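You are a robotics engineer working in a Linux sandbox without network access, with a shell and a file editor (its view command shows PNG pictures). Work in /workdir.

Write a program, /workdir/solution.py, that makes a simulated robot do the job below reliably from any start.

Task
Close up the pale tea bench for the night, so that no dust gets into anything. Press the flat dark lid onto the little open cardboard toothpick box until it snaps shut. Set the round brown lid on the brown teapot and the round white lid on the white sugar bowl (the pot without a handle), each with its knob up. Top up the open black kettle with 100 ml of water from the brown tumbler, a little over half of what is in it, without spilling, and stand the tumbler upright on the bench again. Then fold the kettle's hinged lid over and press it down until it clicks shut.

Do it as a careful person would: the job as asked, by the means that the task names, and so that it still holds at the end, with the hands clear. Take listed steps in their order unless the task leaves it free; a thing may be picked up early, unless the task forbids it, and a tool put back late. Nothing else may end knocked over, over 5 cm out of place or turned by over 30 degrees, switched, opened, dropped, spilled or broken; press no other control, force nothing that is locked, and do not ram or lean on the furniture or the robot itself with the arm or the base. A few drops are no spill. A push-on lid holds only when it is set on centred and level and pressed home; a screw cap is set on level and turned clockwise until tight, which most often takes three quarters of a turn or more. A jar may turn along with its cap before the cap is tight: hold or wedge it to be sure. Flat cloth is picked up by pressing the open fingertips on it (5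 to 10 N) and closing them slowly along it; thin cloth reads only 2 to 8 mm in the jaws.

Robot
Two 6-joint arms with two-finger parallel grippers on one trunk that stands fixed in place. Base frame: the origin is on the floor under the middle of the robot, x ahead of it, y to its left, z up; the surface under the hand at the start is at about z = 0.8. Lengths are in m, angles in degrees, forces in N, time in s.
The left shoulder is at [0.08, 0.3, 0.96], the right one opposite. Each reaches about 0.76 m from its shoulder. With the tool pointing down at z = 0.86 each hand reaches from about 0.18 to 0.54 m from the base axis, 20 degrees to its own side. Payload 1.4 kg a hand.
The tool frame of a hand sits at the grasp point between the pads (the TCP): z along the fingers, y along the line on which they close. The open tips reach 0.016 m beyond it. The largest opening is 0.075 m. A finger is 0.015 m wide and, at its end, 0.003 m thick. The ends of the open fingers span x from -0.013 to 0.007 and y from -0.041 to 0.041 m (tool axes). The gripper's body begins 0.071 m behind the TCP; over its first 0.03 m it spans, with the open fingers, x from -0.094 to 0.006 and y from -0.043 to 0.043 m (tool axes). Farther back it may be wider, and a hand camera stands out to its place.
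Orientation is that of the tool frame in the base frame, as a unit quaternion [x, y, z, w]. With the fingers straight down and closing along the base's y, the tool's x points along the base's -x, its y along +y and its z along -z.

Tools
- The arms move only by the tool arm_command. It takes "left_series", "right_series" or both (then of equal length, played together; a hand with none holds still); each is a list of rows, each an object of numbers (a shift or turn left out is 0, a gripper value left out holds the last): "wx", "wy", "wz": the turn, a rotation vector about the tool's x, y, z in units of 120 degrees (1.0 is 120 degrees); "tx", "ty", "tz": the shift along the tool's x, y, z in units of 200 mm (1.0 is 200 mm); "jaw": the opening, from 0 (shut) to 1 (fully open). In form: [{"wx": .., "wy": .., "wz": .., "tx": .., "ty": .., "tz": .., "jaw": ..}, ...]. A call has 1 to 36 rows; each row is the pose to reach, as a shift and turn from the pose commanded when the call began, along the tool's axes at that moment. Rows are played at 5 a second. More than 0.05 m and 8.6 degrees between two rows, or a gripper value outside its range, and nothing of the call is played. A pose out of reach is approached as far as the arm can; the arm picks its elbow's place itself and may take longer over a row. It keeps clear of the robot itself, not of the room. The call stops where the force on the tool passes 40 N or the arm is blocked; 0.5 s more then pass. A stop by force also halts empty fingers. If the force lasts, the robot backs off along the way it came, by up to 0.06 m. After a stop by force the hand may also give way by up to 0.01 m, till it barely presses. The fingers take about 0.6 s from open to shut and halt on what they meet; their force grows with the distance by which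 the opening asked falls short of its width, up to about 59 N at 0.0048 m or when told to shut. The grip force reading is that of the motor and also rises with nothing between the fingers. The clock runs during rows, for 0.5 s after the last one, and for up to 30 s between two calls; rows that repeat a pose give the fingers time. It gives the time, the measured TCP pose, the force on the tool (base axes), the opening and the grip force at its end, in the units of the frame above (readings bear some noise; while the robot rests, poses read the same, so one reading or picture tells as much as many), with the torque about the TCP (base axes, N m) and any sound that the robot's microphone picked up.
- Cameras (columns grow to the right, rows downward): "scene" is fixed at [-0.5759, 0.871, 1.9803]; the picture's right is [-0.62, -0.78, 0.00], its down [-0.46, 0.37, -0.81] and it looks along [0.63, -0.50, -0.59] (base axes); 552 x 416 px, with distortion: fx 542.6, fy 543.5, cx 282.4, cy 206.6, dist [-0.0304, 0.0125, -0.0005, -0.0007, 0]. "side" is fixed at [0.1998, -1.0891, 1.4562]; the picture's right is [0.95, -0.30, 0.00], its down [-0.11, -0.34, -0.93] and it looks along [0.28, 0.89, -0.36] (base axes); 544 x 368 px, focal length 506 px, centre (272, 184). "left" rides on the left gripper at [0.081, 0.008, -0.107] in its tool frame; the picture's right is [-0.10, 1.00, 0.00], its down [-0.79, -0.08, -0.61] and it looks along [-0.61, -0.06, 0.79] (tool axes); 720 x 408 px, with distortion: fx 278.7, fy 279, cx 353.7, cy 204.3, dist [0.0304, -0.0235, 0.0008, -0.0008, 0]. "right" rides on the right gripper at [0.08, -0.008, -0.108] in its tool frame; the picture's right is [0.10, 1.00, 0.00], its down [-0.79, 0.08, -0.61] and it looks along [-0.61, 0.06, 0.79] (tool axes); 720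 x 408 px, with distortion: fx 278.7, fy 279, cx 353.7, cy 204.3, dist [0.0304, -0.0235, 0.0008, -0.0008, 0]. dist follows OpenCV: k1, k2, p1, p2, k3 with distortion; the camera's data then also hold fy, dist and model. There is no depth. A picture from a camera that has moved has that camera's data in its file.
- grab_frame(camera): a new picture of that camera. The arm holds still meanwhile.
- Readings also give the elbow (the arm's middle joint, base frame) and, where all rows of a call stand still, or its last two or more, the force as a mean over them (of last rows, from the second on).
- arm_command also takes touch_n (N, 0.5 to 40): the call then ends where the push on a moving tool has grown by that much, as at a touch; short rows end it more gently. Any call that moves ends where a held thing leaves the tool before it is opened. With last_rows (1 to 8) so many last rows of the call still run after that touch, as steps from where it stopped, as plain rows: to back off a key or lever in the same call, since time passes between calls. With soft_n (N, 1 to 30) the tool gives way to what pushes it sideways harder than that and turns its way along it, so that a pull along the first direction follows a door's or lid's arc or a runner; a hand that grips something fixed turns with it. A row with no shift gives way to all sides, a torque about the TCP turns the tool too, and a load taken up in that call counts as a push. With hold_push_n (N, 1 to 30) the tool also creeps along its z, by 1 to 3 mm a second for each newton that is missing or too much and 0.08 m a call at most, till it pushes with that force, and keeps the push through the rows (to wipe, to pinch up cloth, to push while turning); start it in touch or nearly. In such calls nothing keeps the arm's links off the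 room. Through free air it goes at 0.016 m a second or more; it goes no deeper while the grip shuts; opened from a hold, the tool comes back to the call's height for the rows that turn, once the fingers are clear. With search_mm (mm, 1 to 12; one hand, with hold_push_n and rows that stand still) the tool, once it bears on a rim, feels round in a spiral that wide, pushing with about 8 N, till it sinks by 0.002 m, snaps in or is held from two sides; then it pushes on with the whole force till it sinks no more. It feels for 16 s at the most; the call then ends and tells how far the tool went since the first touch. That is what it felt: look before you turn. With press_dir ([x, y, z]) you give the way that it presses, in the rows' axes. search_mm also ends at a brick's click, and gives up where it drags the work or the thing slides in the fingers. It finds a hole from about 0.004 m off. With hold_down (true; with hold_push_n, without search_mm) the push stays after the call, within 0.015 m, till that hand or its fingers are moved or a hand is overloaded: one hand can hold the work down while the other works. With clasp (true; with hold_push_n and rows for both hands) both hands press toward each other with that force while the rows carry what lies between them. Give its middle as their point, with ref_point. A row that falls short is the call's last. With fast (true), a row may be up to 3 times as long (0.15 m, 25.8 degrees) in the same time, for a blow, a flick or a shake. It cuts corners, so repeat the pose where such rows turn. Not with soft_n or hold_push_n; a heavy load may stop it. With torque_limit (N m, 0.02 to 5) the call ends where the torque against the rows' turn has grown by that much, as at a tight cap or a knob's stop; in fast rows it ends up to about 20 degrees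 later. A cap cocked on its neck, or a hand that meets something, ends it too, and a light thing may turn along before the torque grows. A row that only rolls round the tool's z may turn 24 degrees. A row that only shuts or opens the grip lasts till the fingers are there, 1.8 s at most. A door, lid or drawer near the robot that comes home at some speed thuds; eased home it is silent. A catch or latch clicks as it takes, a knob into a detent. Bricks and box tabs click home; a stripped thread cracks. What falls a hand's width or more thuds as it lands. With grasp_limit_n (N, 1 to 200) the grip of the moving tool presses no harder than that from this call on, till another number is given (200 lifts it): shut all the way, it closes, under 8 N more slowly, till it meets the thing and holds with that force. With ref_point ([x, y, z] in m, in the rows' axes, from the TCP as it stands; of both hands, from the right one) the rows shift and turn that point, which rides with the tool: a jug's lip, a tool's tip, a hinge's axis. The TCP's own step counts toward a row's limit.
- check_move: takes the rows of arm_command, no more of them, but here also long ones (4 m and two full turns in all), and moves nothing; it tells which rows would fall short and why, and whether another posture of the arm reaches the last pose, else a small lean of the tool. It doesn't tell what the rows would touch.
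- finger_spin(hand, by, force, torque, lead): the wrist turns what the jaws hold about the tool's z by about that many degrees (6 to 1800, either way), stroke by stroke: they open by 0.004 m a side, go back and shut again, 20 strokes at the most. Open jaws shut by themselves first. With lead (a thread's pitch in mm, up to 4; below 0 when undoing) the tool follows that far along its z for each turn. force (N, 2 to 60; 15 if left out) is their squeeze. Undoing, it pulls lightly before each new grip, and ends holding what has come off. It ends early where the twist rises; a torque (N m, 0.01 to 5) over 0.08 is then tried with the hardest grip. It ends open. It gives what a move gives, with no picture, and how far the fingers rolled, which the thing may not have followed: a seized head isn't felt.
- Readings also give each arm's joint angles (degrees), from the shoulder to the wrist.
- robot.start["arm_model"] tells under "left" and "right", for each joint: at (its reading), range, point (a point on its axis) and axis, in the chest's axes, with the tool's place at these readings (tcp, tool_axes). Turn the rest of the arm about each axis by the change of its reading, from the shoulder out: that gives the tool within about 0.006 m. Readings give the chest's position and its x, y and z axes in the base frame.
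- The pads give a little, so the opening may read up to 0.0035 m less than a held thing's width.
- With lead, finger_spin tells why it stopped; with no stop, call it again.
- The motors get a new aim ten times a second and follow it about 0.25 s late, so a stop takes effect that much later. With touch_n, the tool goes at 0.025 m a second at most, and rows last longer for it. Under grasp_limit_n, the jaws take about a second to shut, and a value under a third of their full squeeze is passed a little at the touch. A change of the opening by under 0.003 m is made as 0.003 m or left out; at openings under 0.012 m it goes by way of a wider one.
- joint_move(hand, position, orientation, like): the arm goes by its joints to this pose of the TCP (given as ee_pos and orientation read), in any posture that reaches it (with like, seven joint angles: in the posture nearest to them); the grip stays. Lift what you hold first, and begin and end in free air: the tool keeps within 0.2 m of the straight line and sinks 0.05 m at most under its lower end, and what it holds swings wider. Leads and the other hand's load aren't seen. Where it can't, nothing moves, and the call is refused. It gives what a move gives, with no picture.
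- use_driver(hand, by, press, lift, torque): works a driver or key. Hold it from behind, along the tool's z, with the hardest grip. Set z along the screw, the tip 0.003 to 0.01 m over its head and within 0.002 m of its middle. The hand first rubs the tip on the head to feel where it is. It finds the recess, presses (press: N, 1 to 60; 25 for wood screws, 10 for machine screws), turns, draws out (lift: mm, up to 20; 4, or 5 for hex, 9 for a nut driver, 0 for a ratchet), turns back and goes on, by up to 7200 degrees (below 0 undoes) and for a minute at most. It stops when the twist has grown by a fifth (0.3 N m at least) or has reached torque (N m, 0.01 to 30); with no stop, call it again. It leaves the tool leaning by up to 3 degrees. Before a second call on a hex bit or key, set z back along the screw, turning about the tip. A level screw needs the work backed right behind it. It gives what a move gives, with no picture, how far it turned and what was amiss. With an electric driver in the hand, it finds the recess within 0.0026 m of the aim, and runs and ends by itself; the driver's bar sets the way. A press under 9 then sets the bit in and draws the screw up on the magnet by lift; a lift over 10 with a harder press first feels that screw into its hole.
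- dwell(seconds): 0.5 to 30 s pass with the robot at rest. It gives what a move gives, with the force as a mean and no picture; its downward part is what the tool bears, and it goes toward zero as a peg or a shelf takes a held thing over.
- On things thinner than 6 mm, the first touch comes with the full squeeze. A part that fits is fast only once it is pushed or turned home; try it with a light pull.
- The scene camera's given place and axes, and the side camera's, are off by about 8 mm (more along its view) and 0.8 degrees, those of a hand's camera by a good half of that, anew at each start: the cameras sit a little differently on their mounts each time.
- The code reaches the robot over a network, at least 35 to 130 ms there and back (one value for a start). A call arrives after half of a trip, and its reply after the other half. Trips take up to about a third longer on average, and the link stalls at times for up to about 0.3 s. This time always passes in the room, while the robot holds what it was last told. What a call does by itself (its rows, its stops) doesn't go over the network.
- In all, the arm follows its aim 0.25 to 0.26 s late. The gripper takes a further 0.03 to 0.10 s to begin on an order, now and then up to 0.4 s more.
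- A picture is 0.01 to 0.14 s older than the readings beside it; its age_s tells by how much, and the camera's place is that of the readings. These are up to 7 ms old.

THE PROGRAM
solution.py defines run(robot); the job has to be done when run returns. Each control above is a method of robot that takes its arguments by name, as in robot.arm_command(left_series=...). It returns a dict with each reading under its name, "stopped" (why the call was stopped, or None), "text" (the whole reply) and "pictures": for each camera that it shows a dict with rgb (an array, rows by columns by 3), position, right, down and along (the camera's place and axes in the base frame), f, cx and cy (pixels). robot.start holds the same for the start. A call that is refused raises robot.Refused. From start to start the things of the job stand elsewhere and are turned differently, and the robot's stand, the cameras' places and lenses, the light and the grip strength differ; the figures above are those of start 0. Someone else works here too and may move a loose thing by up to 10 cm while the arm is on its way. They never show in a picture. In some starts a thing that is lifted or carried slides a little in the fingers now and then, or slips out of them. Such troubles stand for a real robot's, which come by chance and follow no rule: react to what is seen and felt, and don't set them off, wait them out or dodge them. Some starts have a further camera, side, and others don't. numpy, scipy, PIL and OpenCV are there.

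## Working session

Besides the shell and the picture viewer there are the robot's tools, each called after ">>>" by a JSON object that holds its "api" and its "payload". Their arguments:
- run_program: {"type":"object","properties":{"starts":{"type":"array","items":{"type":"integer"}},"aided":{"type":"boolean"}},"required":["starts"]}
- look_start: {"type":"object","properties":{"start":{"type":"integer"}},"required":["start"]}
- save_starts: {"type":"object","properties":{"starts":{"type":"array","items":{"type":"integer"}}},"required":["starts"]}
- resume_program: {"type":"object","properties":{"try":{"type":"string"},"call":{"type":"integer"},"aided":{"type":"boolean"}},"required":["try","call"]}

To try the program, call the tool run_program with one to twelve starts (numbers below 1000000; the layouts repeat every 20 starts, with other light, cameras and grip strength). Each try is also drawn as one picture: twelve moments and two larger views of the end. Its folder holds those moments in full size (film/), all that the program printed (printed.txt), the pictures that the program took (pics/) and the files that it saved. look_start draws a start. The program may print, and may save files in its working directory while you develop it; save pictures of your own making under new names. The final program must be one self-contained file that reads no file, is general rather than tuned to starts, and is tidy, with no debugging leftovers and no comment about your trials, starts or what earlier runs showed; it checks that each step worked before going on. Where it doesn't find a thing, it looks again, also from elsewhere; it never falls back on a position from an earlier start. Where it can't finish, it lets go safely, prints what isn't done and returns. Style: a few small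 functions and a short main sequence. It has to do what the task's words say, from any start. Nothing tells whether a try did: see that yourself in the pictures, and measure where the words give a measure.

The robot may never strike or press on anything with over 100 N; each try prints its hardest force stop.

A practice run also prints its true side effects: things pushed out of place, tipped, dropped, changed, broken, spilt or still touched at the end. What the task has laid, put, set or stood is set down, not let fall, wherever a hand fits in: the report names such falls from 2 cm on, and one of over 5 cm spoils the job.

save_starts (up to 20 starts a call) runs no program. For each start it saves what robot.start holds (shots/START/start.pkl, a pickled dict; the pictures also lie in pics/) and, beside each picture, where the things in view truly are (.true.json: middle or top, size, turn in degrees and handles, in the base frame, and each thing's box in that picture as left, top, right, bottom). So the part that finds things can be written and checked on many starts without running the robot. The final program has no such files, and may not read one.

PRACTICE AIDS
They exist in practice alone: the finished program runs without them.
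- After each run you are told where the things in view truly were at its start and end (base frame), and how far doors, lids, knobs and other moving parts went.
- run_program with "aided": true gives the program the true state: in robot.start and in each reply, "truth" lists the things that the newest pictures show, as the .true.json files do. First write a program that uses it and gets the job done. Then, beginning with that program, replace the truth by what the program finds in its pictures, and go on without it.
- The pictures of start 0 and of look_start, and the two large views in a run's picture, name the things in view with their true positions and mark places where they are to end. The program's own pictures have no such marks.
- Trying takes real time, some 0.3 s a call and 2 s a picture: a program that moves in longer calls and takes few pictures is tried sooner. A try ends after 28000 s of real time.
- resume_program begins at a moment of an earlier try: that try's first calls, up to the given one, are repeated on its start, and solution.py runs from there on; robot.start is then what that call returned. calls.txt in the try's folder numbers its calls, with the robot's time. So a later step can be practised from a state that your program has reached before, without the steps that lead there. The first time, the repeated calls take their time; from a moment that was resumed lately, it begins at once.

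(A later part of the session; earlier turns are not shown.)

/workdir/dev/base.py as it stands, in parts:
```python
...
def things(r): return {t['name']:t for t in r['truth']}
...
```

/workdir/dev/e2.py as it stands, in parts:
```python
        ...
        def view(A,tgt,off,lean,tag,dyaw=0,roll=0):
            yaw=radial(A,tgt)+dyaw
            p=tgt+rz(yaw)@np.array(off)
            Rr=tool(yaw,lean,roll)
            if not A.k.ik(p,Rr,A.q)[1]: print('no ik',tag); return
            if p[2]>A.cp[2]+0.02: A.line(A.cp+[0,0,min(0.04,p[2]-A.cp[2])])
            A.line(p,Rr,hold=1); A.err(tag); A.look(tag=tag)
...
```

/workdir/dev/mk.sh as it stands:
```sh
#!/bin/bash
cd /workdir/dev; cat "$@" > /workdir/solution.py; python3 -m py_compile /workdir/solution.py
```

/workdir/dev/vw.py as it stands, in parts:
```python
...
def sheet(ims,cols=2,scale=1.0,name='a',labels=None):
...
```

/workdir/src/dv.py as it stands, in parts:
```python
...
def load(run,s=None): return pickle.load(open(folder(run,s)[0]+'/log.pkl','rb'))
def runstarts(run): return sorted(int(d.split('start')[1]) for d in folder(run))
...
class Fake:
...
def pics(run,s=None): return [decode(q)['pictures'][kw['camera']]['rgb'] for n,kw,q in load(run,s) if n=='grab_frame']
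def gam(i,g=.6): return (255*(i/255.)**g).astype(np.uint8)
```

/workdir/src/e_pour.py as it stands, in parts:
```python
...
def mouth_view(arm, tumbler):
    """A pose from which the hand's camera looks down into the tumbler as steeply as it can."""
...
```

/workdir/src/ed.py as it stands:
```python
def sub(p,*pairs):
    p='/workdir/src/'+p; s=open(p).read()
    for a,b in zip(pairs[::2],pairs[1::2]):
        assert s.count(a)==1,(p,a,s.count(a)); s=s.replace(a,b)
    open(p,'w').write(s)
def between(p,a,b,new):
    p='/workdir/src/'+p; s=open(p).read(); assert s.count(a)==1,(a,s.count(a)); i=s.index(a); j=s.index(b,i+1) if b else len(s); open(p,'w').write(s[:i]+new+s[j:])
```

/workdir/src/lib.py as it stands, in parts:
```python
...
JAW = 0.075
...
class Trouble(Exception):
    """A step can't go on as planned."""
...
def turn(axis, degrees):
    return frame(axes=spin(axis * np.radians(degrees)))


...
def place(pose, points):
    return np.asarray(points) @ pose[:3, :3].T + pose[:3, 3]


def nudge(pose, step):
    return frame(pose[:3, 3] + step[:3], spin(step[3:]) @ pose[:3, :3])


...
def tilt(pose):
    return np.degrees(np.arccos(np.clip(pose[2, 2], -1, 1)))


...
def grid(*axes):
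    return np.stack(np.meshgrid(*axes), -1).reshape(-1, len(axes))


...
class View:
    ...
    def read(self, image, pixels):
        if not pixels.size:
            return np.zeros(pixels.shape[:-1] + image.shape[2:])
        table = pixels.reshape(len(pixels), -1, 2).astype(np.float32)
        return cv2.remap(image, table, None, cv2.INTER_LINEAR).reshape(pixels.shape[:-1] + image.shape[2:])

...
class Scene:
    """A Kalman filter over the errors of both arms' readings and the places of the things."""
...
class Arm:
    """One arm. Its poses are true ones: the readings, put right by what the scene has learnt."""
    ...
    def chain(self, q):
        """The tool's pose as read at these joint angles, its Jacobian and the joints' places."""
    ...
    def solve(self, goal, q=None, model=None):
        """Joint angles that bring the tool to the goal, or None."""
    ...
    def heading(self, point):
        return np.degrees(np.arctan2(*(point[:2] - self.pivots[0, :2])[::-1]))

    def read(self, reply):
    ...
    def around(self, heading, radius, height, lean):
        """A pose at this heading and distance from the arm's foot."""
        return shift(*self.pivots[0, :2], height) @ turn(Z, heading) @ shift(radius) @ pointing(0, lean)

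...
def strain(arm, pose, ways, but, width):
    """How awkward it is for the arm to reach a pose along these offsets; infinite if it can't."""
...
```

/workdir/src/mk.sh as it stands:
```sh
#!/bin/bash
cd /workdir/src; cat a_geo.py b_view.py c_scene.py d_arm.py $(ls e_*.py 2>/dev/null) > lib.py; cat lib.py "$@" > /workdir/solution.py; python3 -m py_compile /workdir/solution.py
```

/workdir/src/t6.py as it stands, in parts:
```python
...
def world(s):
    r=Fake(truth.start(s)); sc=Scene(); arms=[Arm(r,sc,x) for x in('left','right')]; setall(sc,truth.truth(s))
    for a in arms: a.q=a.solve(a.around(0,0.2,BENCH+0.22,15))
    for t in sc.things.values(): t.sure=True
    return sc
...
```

>>> {"api": "run_program", "payload": {"starts": [2], "aided": true}}

```text
start 2: the program crashed; ended at 35 s after 20 calls; force stops 0; side effects: none; picture: runs/009_start2/film.png
truly, at the start (base frame, m): empty toothpick box middle [0.408, 0.073, 0.81], turned 57.0 degrees; teapot lid middle [0.414, -0.223, 0.816], turned -40.0 degrees; brown teapot middle [0.562, -0.295, 0.847], turned 108.0 degrees; sugar bowl lid middle [0.408, -0.049, 0.818], turned 41.0 degrees; sugar bowl middle [0.702, -0.103, 0.832], turned 149.0 degrees; smoked tumbler middle [0.58, 0.28, 0.865], turned 90.0 degrees; kettle middle [0.64, 0.087, 0.914], turned -90.0 degrees; tea bench top [0.58, -0.15, 0.8], turned 90.0 degrees; kettle lid middle [0.641, 0.065, 1.072], turned to 82.0 degrees (shut 0.0, open 82.0); white guest towel middle [0.474, 0.34, 0.812], its own corners [[0.528, 0.278, 0.803], [0.531, 0.283, 0.809], [0.553, 0.297, 0.807], [0.529, 0.276, 0.819]], 29% lying open; toothpick box lid middle [0.43, 0.18, 0.804], turned 90.0 degrees; blue teacup middle [0.5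, -0.55, 0.836], turned -140.0 degrees; kettle switch middle [0.543, 0.063, 0.838], turned to 0.0 degrees (shut 0.0, open 14.0); towel warmer switch middle [0.588, 0.54, 0.834], turned to -7.0 degrees (shut -7.0, open 7.0); kettle base middle [0.64, 0.118, 0.811], turned -90.0 degrees; tea tray middle [0.54, -0.64, 0.825], turned 90.0 degrees
truly, at the end (base frame, m): empty toothpick box middle [0.408, 0.073, 0.81], turned 57.0 degrees; teapot lid middle [0.414, -0.223, 0.816], turned -40.0 degrees; brown teapot middle [0.562, -0.295, 0.847], turned 108.0 degrees; sugar bowl lid middle [0.408, -0.049, 0.818], turned 41.0 degrees; sugar bowl middle [0.702, -0.103, 0.832], turned 149.0 degrees; smoked tumbler middle [0.58, 0.28, 0.865], turned 90.0 degrees; kettle middle [0.64, 0.087, 0.914], turned -90.0 degrees; tea bench top [0.58, -0.15, 0.8], turned 90.0 degrees; kettle lid middle [0.641, 0.065, 1.072], turned to 82.0 degrees (shut 0.0, open 82.0); kettle switch middle [0.543, 0.063, 0.838], turned to 0.0 degrees (shut 0.0, open 14.0); toothpick box lid middle [0.43, 0.18, 0.804], turned 90.0 degrees; white guest towel middle [0.474, 0.34, 0.812], its own corners [[0.528, 0.278, 0.803], [0.531, 0.283, 0.809], [0.553, 0.297, 0.807], [0.529, 0.276, 0.819]], 29% lying open; kettle base middle [0.64, 0.118, 0.811], turned -90.0 degrees; towel warmer switch middle [0.588, 0.54, 0.834], turned to -7.0 degrees (shut -7.0, open 7.0)
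truly, parts that move: kettle lid turns from 0 (shut) to 82 (open) degrees: 82 at the start, 82 to 82 on the way, 82 at the end; kettle switch turns from 0 (shut) to 14 (open) degrees: 0 at the start, 0 to 0 on the way, 0 at the end; towel warmer switch turns from -7 (shut) to 7 (open) degrees: -7 at the start, -7 to -7 on the way, -7 at the end
Traceback (most recent call last):
  File "solution.py", line 818, in run
    pv=mouth_view(arm,cup); arm.go(pv); print(scene.look(arm,cup),(arm.pose@arm.mount)[:3,3]*1000-cup.pose[:3,3]*1000)
  File "solution.py", line 778, in mouth_view
    return best_plan(plans)
  File "solution.py", line 686, in best_plan
    raise Trouble("no grip is within reach and clear of the other things")
<run_path>.Trouble: no grip is within reach and clear of the other things
```

```bash
cd /workdir/src; python3 - <<'EOF'
from ed import *
between('e_pour.py','def mouth_view',None,'''def mouth_view(arm, tumbler):
    """A pose from which the hand's camera looks down into the tumbler as steeply as it can."""
    mouth, views = place(tumbler.pose, Z * 0.13), []
    for aside, radius, height, lean, roll in grid([-6, 0, 6], np.arange(0.3, 0.68, 0.02), [0.03, 0.07, 0.11],
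                                                  np.arange(0, 61, 10), [0, -60, 60, -95, 95]):
        pose = arm.around(arm.heading(mouth) + aside, radius, mouth[2] + height, lean) @ turn(Z, roll)
        sight = mouth - (pose @ arm.mount)[:3, 3]
        x, y, depth = place(inv(pose @ arm.mount), mouth)
        if abs(x) < 0.9 * depth and -0.42 * depth < y < (0.1 if abs(x) > 0.7 * depth else -0.3) * depth:
            views.append((max(0.25, norm(sight[:2]) / abs(sight[2])) + norm(sight) + 0.1 * abs(x / depth), pose))
    for _, pose in sorted(views, key=lambda view: view[0]):
        if strain(arm, pose, [], [], JAW) < 3:
            return pose
    raise Trouble("can't get a look into the tumbler")
''')
EOF
./mk.sh tap.py x4.py; python3 -c "
from t6 import *
for s in (8,0,2,3,6):
    sc=world(s); a=sc.arms[0]; t=time.time(); p=mouth_view(a,sc.things['tumbler']); print((p@a.mount)[:3,3]*1000-sc.things['tumbler'].pose[:3,3]*1000,180-tilt(p),np.degrees(a.solve(p)),time.time()-t)
"
```

```text
[-17.1  32.1 290.9] 30.0 [  9.   10.4  96.4  43.4  93.5 -88.9] 0.3863973617553711
[  5.2 -26.5 246.5] 40.0 [-15.5  26.7  89.5  24.   86.3  90.5] 0.37616872787475586
[ 10.3 -26.1 247.9] 30.0 [-8.9 45.1 54.  50.9 87.5 90.6] 0.369596004486084
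[-15.1  19.4 278.1] 50.0 [ 18.1  38.3  69.   22.8  93.9 -91.7] 0.3718869686126709
[  6.1 -27.  244.2] 40.0 [-13.7  54.   43.6  42.4  87.   91.4] 0.3954441547393799
```

>>> {"api": "run_program", "payload": {"starts": [2], "aided": true}}

```text
start 2: the program crashed; ended at 67 s after 42 calls; force stops 0; side effects: smoked tumbler is still touched; picture: runs/010_start2/film.png
truly, at the start (base frame, m): empty toothpick box middle [0.408, 0.073, 0.81], turned 57.0 degrees; teapot lid middle [0.414, -0.223, 0.816], turned -40.0 degrees; brown teapot middle [0.562, -0.295, 0.847], turned 108.0 degrees; sugar bowl lid middle [0.408, -0.049, 0.818], turned 41.0 degrees; sugar bowl middle [0.702, -0.103, 0.832], turned 149.0 degrees; smoked tumbler middle [0.58, 0.28, 0.865], turned 90.0 degrees; kettle middle [0.64, 0.087, 0.914], turned -90.0 degrees; tea bench top [0.58, -0.15, 0.8], turned 90.0 degrees; kettle lid middle [0.641, 0.065, 1.072], turned to 82.0 degrees (shut 0.0, open 82.0); white guest towel middle [0.474, 0.34, 0.812], its own corners [[0.528, 0.278, 0.803], [0.531, 0.283, 0.809], [0.553, 0.297, 0.807], [0.529, 0.276, 0.819]], 29% lying open; toothpick box lid middle [0.43, 0.18, 0.804], turned 90.0 degrees; blue teacup middle [0.5, -0.55, 0.836], turned -140.0 degrees; kettle switch middle [0.543, 0.063, 0.838], turned to 0.0 degrees (shut 0.0, open 14.0); towel warmer switch middle [0.588, 0.54, 0.834], turned to -7.0 degrees (shut -7.0, open 7.0); kettle base middle [0.64, 0.118, 0.811], turned -90.0 degrees; tea tray middle [0.54, -0.64, 0.825], turned 90.0 degrees
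truly, at the end (base frame, m): empty toothpick box middle [0.408, 0.073, 0.81], turned 57.0 degrees; teapot lid middle [0.414, -0.223, 0.816], turned -40.0 degrees; brown teapot middle [0.562, -0.295, 0.847], turned 108.0 degrees; sugar bowl lid middle [0.408, -0.049, 0.818], turned 41.0 degrees; sugar bowl middle [0.702, -0.103, 0.832], turned 149.0 degrees; smoked tumbler middle [0.569, 0.28, 1.014], turned 90.0 degrees; kettle middle [0.64, 0.087, 0.914], turned -90.0 degrees; tea bench top [0.58, -0.15, 0.8], turned 90.0 degrees; kettle lid middle [0.641, 0.065, 1.072], turned to 82.0 degrees (shut 0.0, open 82.0); white guest towel middle [0.474, 0.34, 0.812], its own corners [[0.528, 0.278, 0.803], [0.529, 0.283, 0.809], [0.549, 0.298, 0.804], [0.529, 0.276, 0.82]], 29% lying open; kettle switch middle [0.543, 0.063, 0.838], turned to 0.0 degrees (shut 0.0, open 14.0); toothpick box lid middle [0.43, 0.18, 0.804], turned 90.0 degrees; kettle base middle [0.64, 0.118, 0.811], turned -90.0 degrees; towel warmer switch middle [0.588, 0.54, 0.834], turned to -7.0 degrees (shut -7.0, open 7.0); kettle base cord middle [0.836, 0.244, 0.827]; kettle base plug middle [0.928, 0.27, 0.97], turned -90.0 degrees
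truly, parts that move: kettle lid turns from 0 (shut) to 82 (open) degrees: 82 at the start, 82 to 82 on the way, 82 at the end; kettle switch turns from 0 (shut) to 14 (open) degrees: 0 at the start, 0 to 0 on the way, 0 at the end; towel warmer switch turns from -7 (shut) to 7 (open) degrees: -7 at the start, -7 to -7 on the way, -7 at the end; towel warmer door turns from 0 (shut) to 110 (open) degrees: 0 at the start, 0 to 0 on the way, 0 at the end
True [ -7.2 -29.7 243.9]
True 6 [-0.5  0.1 -0.5 -0.   0.1 -0.1]
grip p [579.3 278.1 895.8] f [-2.7  0.3  0. ] lag [ 0.8 -0.2 -0. ] w65.7 g47  
lift p [568.3 278.8 898.6] f [-1.7 -1.  -5.9] lag [11.7 -0.6 27.2] w65.7 g47  
held [-0.3  0.2  0.3  0.1  0.1 -0.2] tumbler [0.566, 0.28, 0.867] y90.0 t4 [563.7 278.2 802.9] 3.9603673449909387
Traceback (most recent call last):
  File "solution.py", line 832, in run
    for w in way: r=arm.line(w,.6); print(round(arm.clearance([arm.q])*1000),end=' ')
                    ~~~~~~~~^^^^^^
  File "solution.py", line 566, in line
    return self.follow([nudge(start, step * share) for share in shares], pace, **options)
           ~~~~~~~~~~~^^^^^^^^^^^^^^^^^^^^^^^^^^^^^^^^^^^^^^^^^^^^^^^^^^^^^^^^^^^^^^^^^^^
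  File "solution.py", line 559, in follow
    raise Trouble(f"a pose is out of the {self.side} arm's reach")
<run_path>.Trouble: a pose is out of the left arm's reach
```

```bash
cd /workdir/src; cat >> dv.py <<'EOF'
def moves(L):
    "yields (index, arm, kw, reply) after each arm_command, with arm.command tracked"
    r=Fake(L[0][2]); sc=Scene(); arms={s:Arm(r,sc,s) for s in('left','right')}; n=0
    for name,kw,q in L[1:]:
        if name=='mark': continue
        n+=1
        if 'left_ee_pos' in q:
            for a in arms.values(): a.read(q)
        for s,a in arms.items():
            if name=='arm_command' and s+'_series' in kw:
                w=kw[s+'_series'][-1]; a.command=a.reading if q['stopped'] else a.command@nudge(np.eye(4),np.array([w[k] for k in('tx','ty','tz','wx','wy','wz')])*np.repeat([.2,np.radians(120)],3)); yield n,a,kw,q
EOF
python3 -c "
from dv import *
np.set_printoptions(precision=2)
for run,lo in((7,44),(10,38)):
  for n,a,kw,q in moves(load(run)):
    if n>=lo and a.side=='left':
        qc=a.solve(a.command,a.q,lambda q:a.chain(q)[0]); J=a.chain(a.q)[1]; tau=-J.T@np.r_[q['left_ft_force'],q['left_moment']]
        print(n,'dq',np.degrees(qc-a.q),'tau',tau,'Jz',J[2].round(2),q['left_ft_force'])
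rows=[]
for s in runstarts(6):
  for n,a,kw,q in moves(load(6,s)):
        qc=a.solve(a.command,a.q,lambda q:a.chain(q)[0]); J=a.chain(a.q)[1]; rows.append((qc-a.q,-J.T@np.r_[q[a.side+'_ft_force'],q[a.side+'_moment']]))
rows=np.array(rows); print('dq std',np.degrees(rows[:,0].std(0)),'mean',np.degrees(rows[:,0].mean(0)),'tau std',rows[:,1].std(0),[np.corrcoef(rows[:,0,i],rows[:,1,i])[0,1].round(2) for i in range(6)])
P=pics(10)[6:]; print(len(P))
sheet([gam(p) for p in P],3,.62)
"
```

```text
45 dq [ 0.06  0.47  0.29 -0.67 -0.24 -0.1 ] tau [ 0.06  0.33 -0.46 -0.63  0.01  0.11] Jz [-0.   -0.39 -0.22  0.01 -0.05 -0.  ] [-2.0, 1.5, 1.7]
47 dq [ 0.    0.56  0.44 -0.8  -0.13 -0.05] tau [ 0.36  0.94  0.68  0.09 -0.03 -0.03] Jz [-0.   -0.39 -0.23  0.01 -0.05 -0.  ] [0.9, 0.4, 2.3]
49 dq [-0.01  0.87  0.75 -1.22  0.05  0.03] tau [ 0.28  1.48  1.29  0.32  0.08 -0.12] Jz [-0.   -0.39 -0.23  0.01 -0.05 -0.  ] [1.8, -0.5, 3.4]
51 dq [ 0.16  1.41  0.99 -1.74  0.55  0.15] tau [ 0.48  2.41  2.08  0.52  0.08 -0.17] Jz [-0.   -0.39 -0.23  0.01 -0.05 -0.  ] [2.9, -0.7, 5.5]
53 dq [ 0.1   1.99  1.08 -2.03  0.86  0.19] tau [ 0.59  3.16  2.4   0.42  0.04 -0.1 ] Jz [-0.   -0.39 -0.23  0.01 -0.05  0.  ] [2.7, -0.1, 7.5]
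55 dq [ 0.04  2.49  1.2  -2.25  1.18  0.24] tau [ 0.55  3.86  2.33 -0.07  0.12 -0.03] Jz [-0.   -0.39 -0.23  0.01 -0.05  0.  ] [1.2, 0.8, 10.0]
57 dq [ 0.01  3.06  1.14 -2.19  1.62  0.31] tau [-0.04  4.95  3.99  0.89  0.5  -0.22] Jz [-0.   -0.39 -0.23  0.01 -0.05  0.  ] [3.8, -2.7, 11.4]
59 dq [-0.03  3.46  1.32 -2.35  2.1   0.23] tau [ 0.12  4.01  1.68 -0.71  0.26  0.14] Jz [-0.   -0.39 -0.23  0.01 -0.05  0.  ] [-1.7, 1.6, 11.2]
61 dq [ 0.09  1.96  1.12 -1.21  1.69  0.35] tau [ 0.11  3.27  2.11  0.28  0.36 -0.08] Jz [-0.   -0.39 -0.22  0.01 -0.05 -0.  ] [0.7, -0.3, 7.6]
62 dq [ 0.07 -0.38 -0.61  0.11  0.82  0.43] tau [ 0.15 -0.73 -0.74 -0.26 -0.1   0.08] Jz [-0.   -0.38 -0.22  0.02 -0.04 -0.  ] [-0.9, 1.1, -1.6]
39 dq [-0.05  0.14 -0.09 -0.18 -0.15  0.19] tau [ 0.11 -0.11 -0.76 -0.34 -0.03 -0.02] Jz [-0.   -0.5  -0.39 -0.19 -0.   -0.  ] [-2.7, 0.3, 0.0]
40 dq [-0.01 -1.61 -1.43 -1.05 -0.03  0.22] tau [-0.54 -2.86 -2.67 -1.21  0.16 -0.04] Jz [-0.   -0.49 -0.39 -0.18 -0.   -0.  ] [-1.7, -1.0, -5.9]
42 dq [ 0.13 -1.59 -1.76 -2.68  0.22  0.08] tau [-0.75 -2.74 -2.72 -1.22  0.22 -0.1 ] Jz [-0.   -0.49 -0.44 -0.19 -0.   -0.  ] [-1.2, -1.5, -5.9]
dq std [0.28 0.45 0.47 0.34 0.18 0.23] mean [ 0.02 -0.04 -0.13  0.06  0.   -0.01] tau std [0.24 0.38 1.01 0.65 0.17 0.07] [np.float64(0.39), np.float64(-0.17), np.float64(0.71), np.float64(0.3), np.float64(-0.18), np.float64(0.14)]
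6
```

View /workdir/view/a.png

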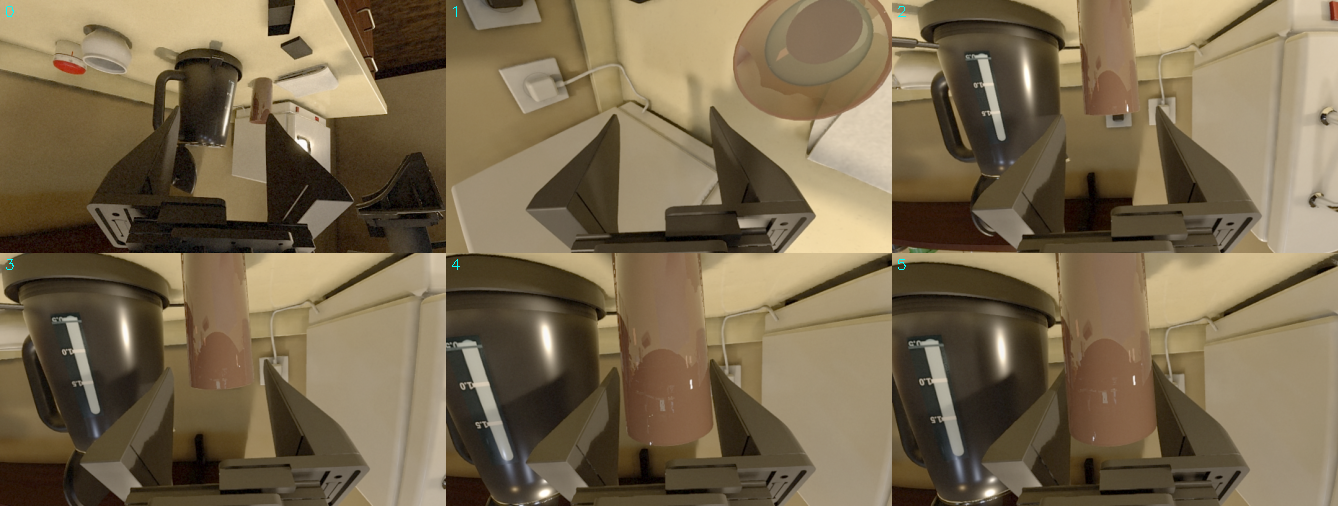

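```bash
cd /workdir; ls; ls src; wc -l src/*.py; cat src/mk.sh
```

```text
__pycache__
dev
pics
runs
shots
solution.py
src
start0
view
Q.pkl
a_geo.py
b_view.py
c_scene.py
d_arm.py
dv.py
e_job.py
e_pour.py
ed.py
lib.py
mk.sh
t0.py
t1.py
t2.py
t3.py
t4.py
t5.py
t6.py
tap.py
x1.py
x2.py
x3.py
x4.py
  133 src/a_geo.py
  156 src/b_view.py
  151 src/c_scene.py
  200 src/d_arm.py
   50 src/dv.py
  110 src/e_job.py
   30 src/e_pour.py
    7 src/ed.py
  780 src/lib.py
   13 src/t0.py
    8 src/t1.py
   22 src/t2.py
   19 src/t3.py
   28 src/t4.py
   27 src/t5.py
   26 src/t6.py
   34 src/tap.py
   11 src/x1.py
   23 src/x2.py
   30 src/x3.py
   29 src/x4.py
 1887 total
#!/bin/bash
cd /workdir/src; cat a_geo.py b_view.py c_scene.py d_arm.py $(ls e_*.py 2>/dev/null) > lib.py; cat lib.py "$@" > /workdir/solution.py; python3 -m py_compile /workdir/solution.py
```

```bash
cd /workdir/src; cat a_geo.py b_view.py
```

```text
"""Close up the tea bench: shut the toothpick box, lid both pots, top up the kettle and shut it.

Things are found by fitting their outlines in the hand cameras' pictures. The same fits tell how
far each hand truly lies from its readings. Poses are 4 x 4 matrices in the base frame.
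"""
import cv2
import numpy as np
from numpy.linalg import inv, norm
from scipy.spatial import ConvexHull
from scipy.spatial.transform import Rotation

BENCH = 0.8
JAW = 0.075
JOINTS = [0, 1, 3, 4, 5, 6]
X, Y, Z = np.eye(3)


class Trouble(Exception):
    """A step can't go on as planned."""


# ---------------------------------------------------------------- geometry

def frame(p=(0, 0, 0), axes=np.eye(3)):
    pose = np.eye(4)
    pose[:3, :3], pose[:3, 3] = axes, p
    return pose


def shift(x=0.0, y=0.0, z=0.0):
    return frame((x, y, z))


def spin(vector):
    return cv2.Rodrigues(np.array(vector, float))[0]


def turn(axis, degrees):
    return frame(axes=spin(axis * np.radians(degrees)))


def pointing(yaw, lean):
    """Tool axes with the fingers swung from straight down toward the heading yaw."""
    return turn(Z, yaw) @ turn(Y, 180 - lean)


def place(pose, points):
    return np.asarray(points) @ pose[:3, :3].T + pose[:3, 3]


def nudge(pose, step):
    return frame(pose[:3, 3] + step[:3], spin(step[3:]) @ pose[:3, :3])


def gap(a, b):
    """The shift and the rotation vector that nudge pose a onto pose b."""
    return np.r_[b[:3, 3] - a[:3, 3], cv2.Rodrigues(b[:3, :3] @ a[:3, :3].T)[0].ravel()]


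def tilt(pose):
    return np.degrees(np.arccos(np.clip(pose[2, 2], -1, 1)))


def spread(mm, degrees):
    return np.diag(np.r_[np.ones(3) * mm / 1000, np.ones(3) * np.radians(degrees)] ** 2)


PLAY = spread(1.5, 0.4)  # what joint offsets don't explain of a hand's error
SEAT = spread(0.3, 0.3)  # how far a standing thing may differ from its model


def grid(*axes):
    return np.stack(np.meshgrid(*axes), -1).reshape(-1, len(axes))


# ---------------------------------------------------------------- shapes: convex parts, given in mm

def lathe(*profile):
    a = np.linspace(0, 2 * np.pi, 40, endpoint=False)
    return np.vstack([np.c_[r * np.cos(a), r * np.sin(a), z + 0 * a] for r, z in profile]) / 1000


def block(x, y, z):
    return grid(x, y, z) / 1000


def tube(*knots):
    ball = lathe(*[(np.cos(a), np.sin(a)) for a in np.linspace(-1.57, 1.57, 5)])[::5]
    balls = [np.array([x, 0, z]) / 1000 + r * ball for x, z, r in knots]
    return [np.vstack(pair) for pair in zip(balls, balls[1:])]


def fingers(width):
    cuts = [[[front, inner, z], [front, outer, z], [back, inner / 2, z], [back, inner / 2 + 1, z]]
            for z, front, back, inner, outer in ((16, 5.9, -2.1, 0, 3.7), (-7.6, 5.9, -21.9, 0.2, 7.1),
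                                                 (-37.4, 6.8, -45.1, 2.6, 18.3), (-56, 7.7, -66, 5, 25))]
    return [(np.array(a + b) / 1000 + Y * width / 2) * [1, side, 1]
            for side in (1, -1) for a, b in zip(cuts, cuts[1:])]


def palm(width):
    reach = width * 500 + 27
    return [block((9, -94), (-reach, reach), (-56, -68)), block((8, -94), (-50, 50), (-66, -95))]


def hand_balls(width):
    """Balls (x, y, z, radius) that fill the gripper, its camera and the wrist."""
    half = width * 500
    sides = [(1, half + 2, 11, 5), (-4, half + 2, 0, 8), (-12, half + 3, -16, 14), (-18, half + 5, -38, 19),
             (-15, 27, -76, 25), (-45, 27, -76, 27), (-73, 27, -80, 25)]
    middle = [(80, 0, -110, 28), (35, 0, -135, 20), (-43, 0, -125, 42), (-43, 0, -175, 42), (-108, 0, -175, 45)]
    return np.vstack([sides, np.array(sides) * [1, -1, 1, 1], middle]) / 1000


HINGE = shift(0.062, 0, 0.215)
FLAP = np.maximum(lathe((55.5, -3), (55.5, 6), (33, 14)), [-0.0443, -1, -1]) - X * 0.059
SHAPES = {  # name: colour cue, roughness of the model in mm, degrees after which it looks the same (0: round), parts
    "sugar lid": ("white", 0.3, 0, [lathe((38.7, 7.7), (38.7, 9.7), (24, 15.4), (8, 19.5)), lathe((5.3, 19), (5.3, 28)),
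                                    lathe((6, 26.5), (9.3, 30), (9.3, 33), (6, 35.9))]),
    "teapot lid": ("red", 0.8, 0, [lathe((34, 6.4), (34, 7.9), (22, 14.4), (6, 19.4)), lathe((27.5, 0), (27.5, 7)),
                                   lathe((4.1, 19), (4.1, 25)), lathe((4, 24.4), (7.9, 27.4), (7.9, 29.4), (4.5, 32.4))]),
    "box lid": ("dark", 0.3, 180, [block((-31, 31), (-18.5, 18.5), (0, 8))]),
    "box": ("dark", 0.3, 180, [block((-30, 30), (-17.5, 17.5), (0, 20))]),
    "sugar bowl": ("white", 1.6, 0, [lathe((28.4, 0), (35.8, 11), (42.3, 24), (43.8, 34), (42.8, 42), (40, 51), (37.8, 58)),
                                     lathe((39.1, 60.5), (39.1, 64.4), (37.6, 65.9))]),
    "teapot": ("red", 2.0, 0, [lathe((34.3, 0), (42, 13), (51.4, 30), (55.5, 46), (53.6, 62), (48.9, 78), (37.5, 90)),
                               lathe((34.5, 90), (34.5, 93.5))]),
    "tumbler": ("smoke", 1.6, 0, [lathe((26.3, 0), (28.1, 3), (33.5, 128.5), (33, 130))]),
    "kettle": ("dark", 2.0, 360, [lathe((78.5, 22), (69.5, 115), (58.5, 211.5)), lathe((87.8, 0), (89.6, 15.3), (87.5, 23.5))]
               + tube((60, 195, 11.3), (105, 195.5, 11.3), (121, 176, 11.3), (127, 85, 11.3), (112, 59, 11.3), (71, 56, 11.3))
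               + tube((-50, 178, 17), (-75, 208, 5.3)) + [place(HINGE @ turn(Y, 82), FLAP)]),
}
KEEP_OFF = {"teapot": [lathe((102, 0), (102, 88))], "kettle": [block((25, 68), (-108, -55), (25, 52))]}


# ---------------------------------------------------------------- pictures

class View:
    """An undistorted picture, its colour cues and the pose of its camera."""

    def __init__(self, picture):
        self.f, self.centre = picture["f"], np.array([picture["cx"], picture["cy"]])
        ideal = np.array([[self.f, 0, picture["cx"]], [0, self.f, picture["cy"]], [0, 0, 1]])
        lens = ideal.copy()
        lens[1, 1] = picture.get("fy", self.f)
        rows, columns = picture["rgb"].shape[:2]
        u, v = cv2.initUndistortRectifyMap(lens, np.array(picture.get("dist", [0] * 5), float), None, ideal,
                                           (columns, rows), cv2.CV_32FC1)
        self.rgb = cv2.remap(cv2.GaussianBlur(picture["rgb"].astype(np.float32), (0, 0), 0.6), u, v, cv2.INTER_LINEAR)
        self.free = ((u > 3) & (u < columns - 4) & (v > 3) & (v < rows - 4)).astype(np.float32)
        axes = np.array([picture["right"], picture["down"], picture["along"]]).T
        self.pose = frame(picture["position"], Rotation.from_matrix(axes).as_matrix())
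        self.grey = self.rgb[..., 1].copy()
        self.cues, self.dim = {"dark": -self.grey}, 0.08 * np.percentile(self.grey, 90)

    def bench_colour(self):
        spots = grid(np.linspace(0.35, 0.7, 40), np.linspace(-0.4, 0.45, 80), [BENCH])
        pixels = self.project(spots)
        colours = self.read(self.rgb, pixels[self.read(self.free, pixels) > 0.99]) + 1
        colours = colours[colours[:, 1] > np.percentile(colours[:, 1], 40)]
        unclipped = colours[:, 0] < max(250, np.percentile(colours[:, 0], 10) + 0.1)
        return np.median(colours[unclipped] / colours[unclipped, 1:2], 0)

    def set_cues(self, bench):
        """Cues that are nought on the bench, in light and shadow alike."""
        self.cues["red"] = (2.5 * (self.rgb[..., 0] / bench[0] - self.grey)).astype(np.float32)
        self.cues["white"] = (2.5 * (self.rgb[..., 2] / bench[2] - self.grey)).astype(np.float32)
        self.cues["smoke"] = self.cues["red"] - self.grey

    def local(self, points):
        return (points - self.pose[:3, 3]) @ self.pose[:3, :3]

    def project(self, points):
        c = self.local(points)
        return np.where(c[..., 2:] > 0.01, self.f * c[..., :2] / np.maximum(c[..., 2:], 0.01) + self.centre, -999)

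    def read(self, image, pixels):
        if not pixels.size:
            return np.zeros(pixels.shape[:-1] + image.shape[2:])
        table = pixels.reshape(len(pixels), -1, 2).astype(np.float32)
        return cv2.remap(image, table, None, cv2.INTER_LINEAR).reshape(pixels.shape[:-1] + image.shape[2:])

    def hull(self, points):
        points = points[self.local(points)[:, 2] > 0.01]
        pixels = self.project(points)
        corners = cv2.convexHull(pixels.astype(np.float32), returnPoints=False).ravel() if len(points) > 2 else []
        return points[corners], pixels[corners]

    def paint(self, parts, grow):
        mask = np.zeros(self.grey.shape, np.uint8)
        for _, pixels in map(self.hull, parts):
            if len(pixels):
                cv2.fillPoly(mask, [pixels.round().astype(np.int32)], 1)
        return cv2.dilate(mask, np.ones((2 * grow + 1,) * 2, np.uint8))

    def outline(self, parts, count=120):
        """Points on the silhouette, as dense as count round the first part, and its normals in the picture."""
        hulls = [(points, pixels, np.roll(pixels, -1, 0) - pixels) for points, pixels in map(self.hull, parts) if len(points) > 2]
        if not hulls:
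            return np.zeros((0, 3)), np.zeros((0, 2))
        pitch = max(1.5, norm(hulls[0][2], axis=1).sum() / count)
        outward = [sides[:, ::-1] * [1, -1] / (norm(sides, axis=1)[:, None] + 1e-9) for _, _, sides in hulls]
        spots, normals = [], []
        for k, (points, pixels, sides) in enumerate(hulls):
            way = np.r_[0, np.cumsum(norm(sides, axis=1))]
            i, share = np.divmod(np.interp(np.arange(pitch / 2, way[-1], pitch), way, np.arange(len(way))), 1)
            i = i.astype(int) % len(points)
            j = (i + 1) % len(points)
            beside = pixels[i] + sides[i] * share[:, None] + 1.5 * outward[k][i]
            keep = np.ones(len(i), bool)
            for other in set(range(len(hulls))) - {k}:
                keep &= ((hulls[other][1] * outward[other]).sum(1) - beside @ outward[other].T).min(1) < 0
            depth = self.local(points)[:, 2]
            share = share * depth[i] / (share * depth[i] + (1 - share) * depth[j])
            spots.append((points[i] + (points[j] - points[i]) * share[:, None])[keep])
            normals.append(outward[k][i][keep])
        return np.vstack(spots), np.vstack(normals)

    def contrast(self, pixels, normals, cue, width):
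        """How well each of several placings of an outline parts the cue from its surroundings."""
        inner, outer = pixels - width * normals, pixels + width * normals
        step = self.read(self.cues[cue], inner) - self.read(self.cues[cue], outer)
        light = self.read(self.grey, inner) + self.read(self.grey, outer) + 2 * self.dim
        return ((np.clip(step / light / 0.2, -0.5, 1) - 0.3) * self.read(self.free, pixels)).sum(-1)

    def edges(self, pixels, normals, cue, reach):
        """The offset along each normal to the clearest edge within reach, and its strength."""
        offsets = np.arange(-reach - 1.5, reach + 1.6, 0.5)
        lines = pixels[:, None] + normals[:, None] * offsets[:, None]
        along = (normals[:, ::-1] * [1, -1])[:, None]
        values = sum(self.read(self.cues[cue], lines + k * along) for k in (-1, 0, 1)) / 3
        grey = self.read(self.grey, lines)
        steps = values[:, :-4] - values[:, 4:]
        left, middle, right, offsets = steps[:, :-2], steps[:, 1:-1], steps[:, 2:], offsets[3:-3]
        strength = middle / ((grey[:, 1:-5] + grey[:, 5:-1]) / 2 + self.dim) * ((middle >= left) & (middle > right))
        best = np.arange(len(pixels)), (strength * (1 - 0.4 * (offsets / reach) ** 2)).argmax(1)
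        peak = 0.25 * (left - right)[best] / np.minimum((left - 2 * middle + right)[best], -1e-6)
        return offsets[best[1]] + np.clip(peak, -0.5, 0.5), strength[best]

    def slopes(self, points, normals, pivot):
        """Pixels that each outline point moves outward for a nudge about the pivot."""
        c = self.local(points)
        push = np.c_[normals, -(normals * c[:, :2]).sum(1) / c[:, 2]] * self.f / c[:, 2:] @ self.pose[:3, :3].T
        return np.c_[push, np.cross(points - pivot, push)]


class Fit:
    """The pose near a guess at which the parts' outline lies on the picture's edges."""

    def __init__(self, view, parts, cue, rough, guess, prior, start=np.zeros(6), reaches=(6, 5, 4, 3, 3, 3)):
        self.step, self.cov, self.pose = start, prior, guess
        self.quality = self.shown = self.strain = 0.0
        for reach in reaches:
            pose = nudge(guess, self.step)
            points, normals = view.outline([place(pose, part) for part in parts])
            free = view.read(view.free, view.project(points)) > 0.99
            if free.sum() < 12:
                self.quality = self.shown = 0.0
                return
            points, normals = points[free], normals[free]
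            offsets, strength = view.edges(view.project(points), normals, cue, reach)
            slopes, found = view.slopes(points, normals, pose[:3, 3]), strength > 0.1
            slack = np.hypot(0.7, rough / 1000 * norm(slopes[:, :3], axis=1))
            wanted, miss = offsets + slopes @ self.step, offsets
            for _ in range(4):
                weighed = slopes.T * found / (1 + (miss / (0.3 * reach)) ** 2) / (2 * slack) ** 2
                self.cov = inv(inv(prior) + weighed @ slopes)
                self.step = self.cov @ weighed @ wanted
                miss = wanted - slopes @ self.step
            self.quality, self.shown = np.mean(found / (1 + (miss / slack) ** 4)), free.mean()
        self.pose = nudge(guess, self.step)
        self.strain = np.sqrt(self.step @ inv(prior) @ self.step)

    def good(self, quality, shown):
        return self.quality > quality and self.shown > shown and self.strain < 4


def camera_mount(view, tool, width):
    """Where the camera truly sits in the tool frame, from the outline of the fingertips."""
    view.pose = inv(tool) @ view.pose
    parts = fingers(width)
    view.free = view.free * (1 - view.paint(palm(width) + [part for part in parts if part[:, 2].max() < -0.03], 0))
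    points, normals = view.outline(parts)
    steps = grid(*[np.linspace(-0.012, 0.012, 17)] * 2, [-0.005, 0, 0.005]) @ view.pose[:3, :3].T
    best = steps[view.contrast(view.project(points + steps[:, None]), normals, "dark", 3).argmax()]
    prior = spread(4, 0.3)
    centred = [part - view.pose[:3, 3] for part in parts]
    fit = Fit(view, centred, "dark", 0.2, frame(view.pose[:3, 3]), prior, np.r_[best, 0, 0, 0], (8, 6, 4, 3, 2, 2))
    return frame(view.pose[:3, 3]) @ inv(fit.pose) @ view.pose
```

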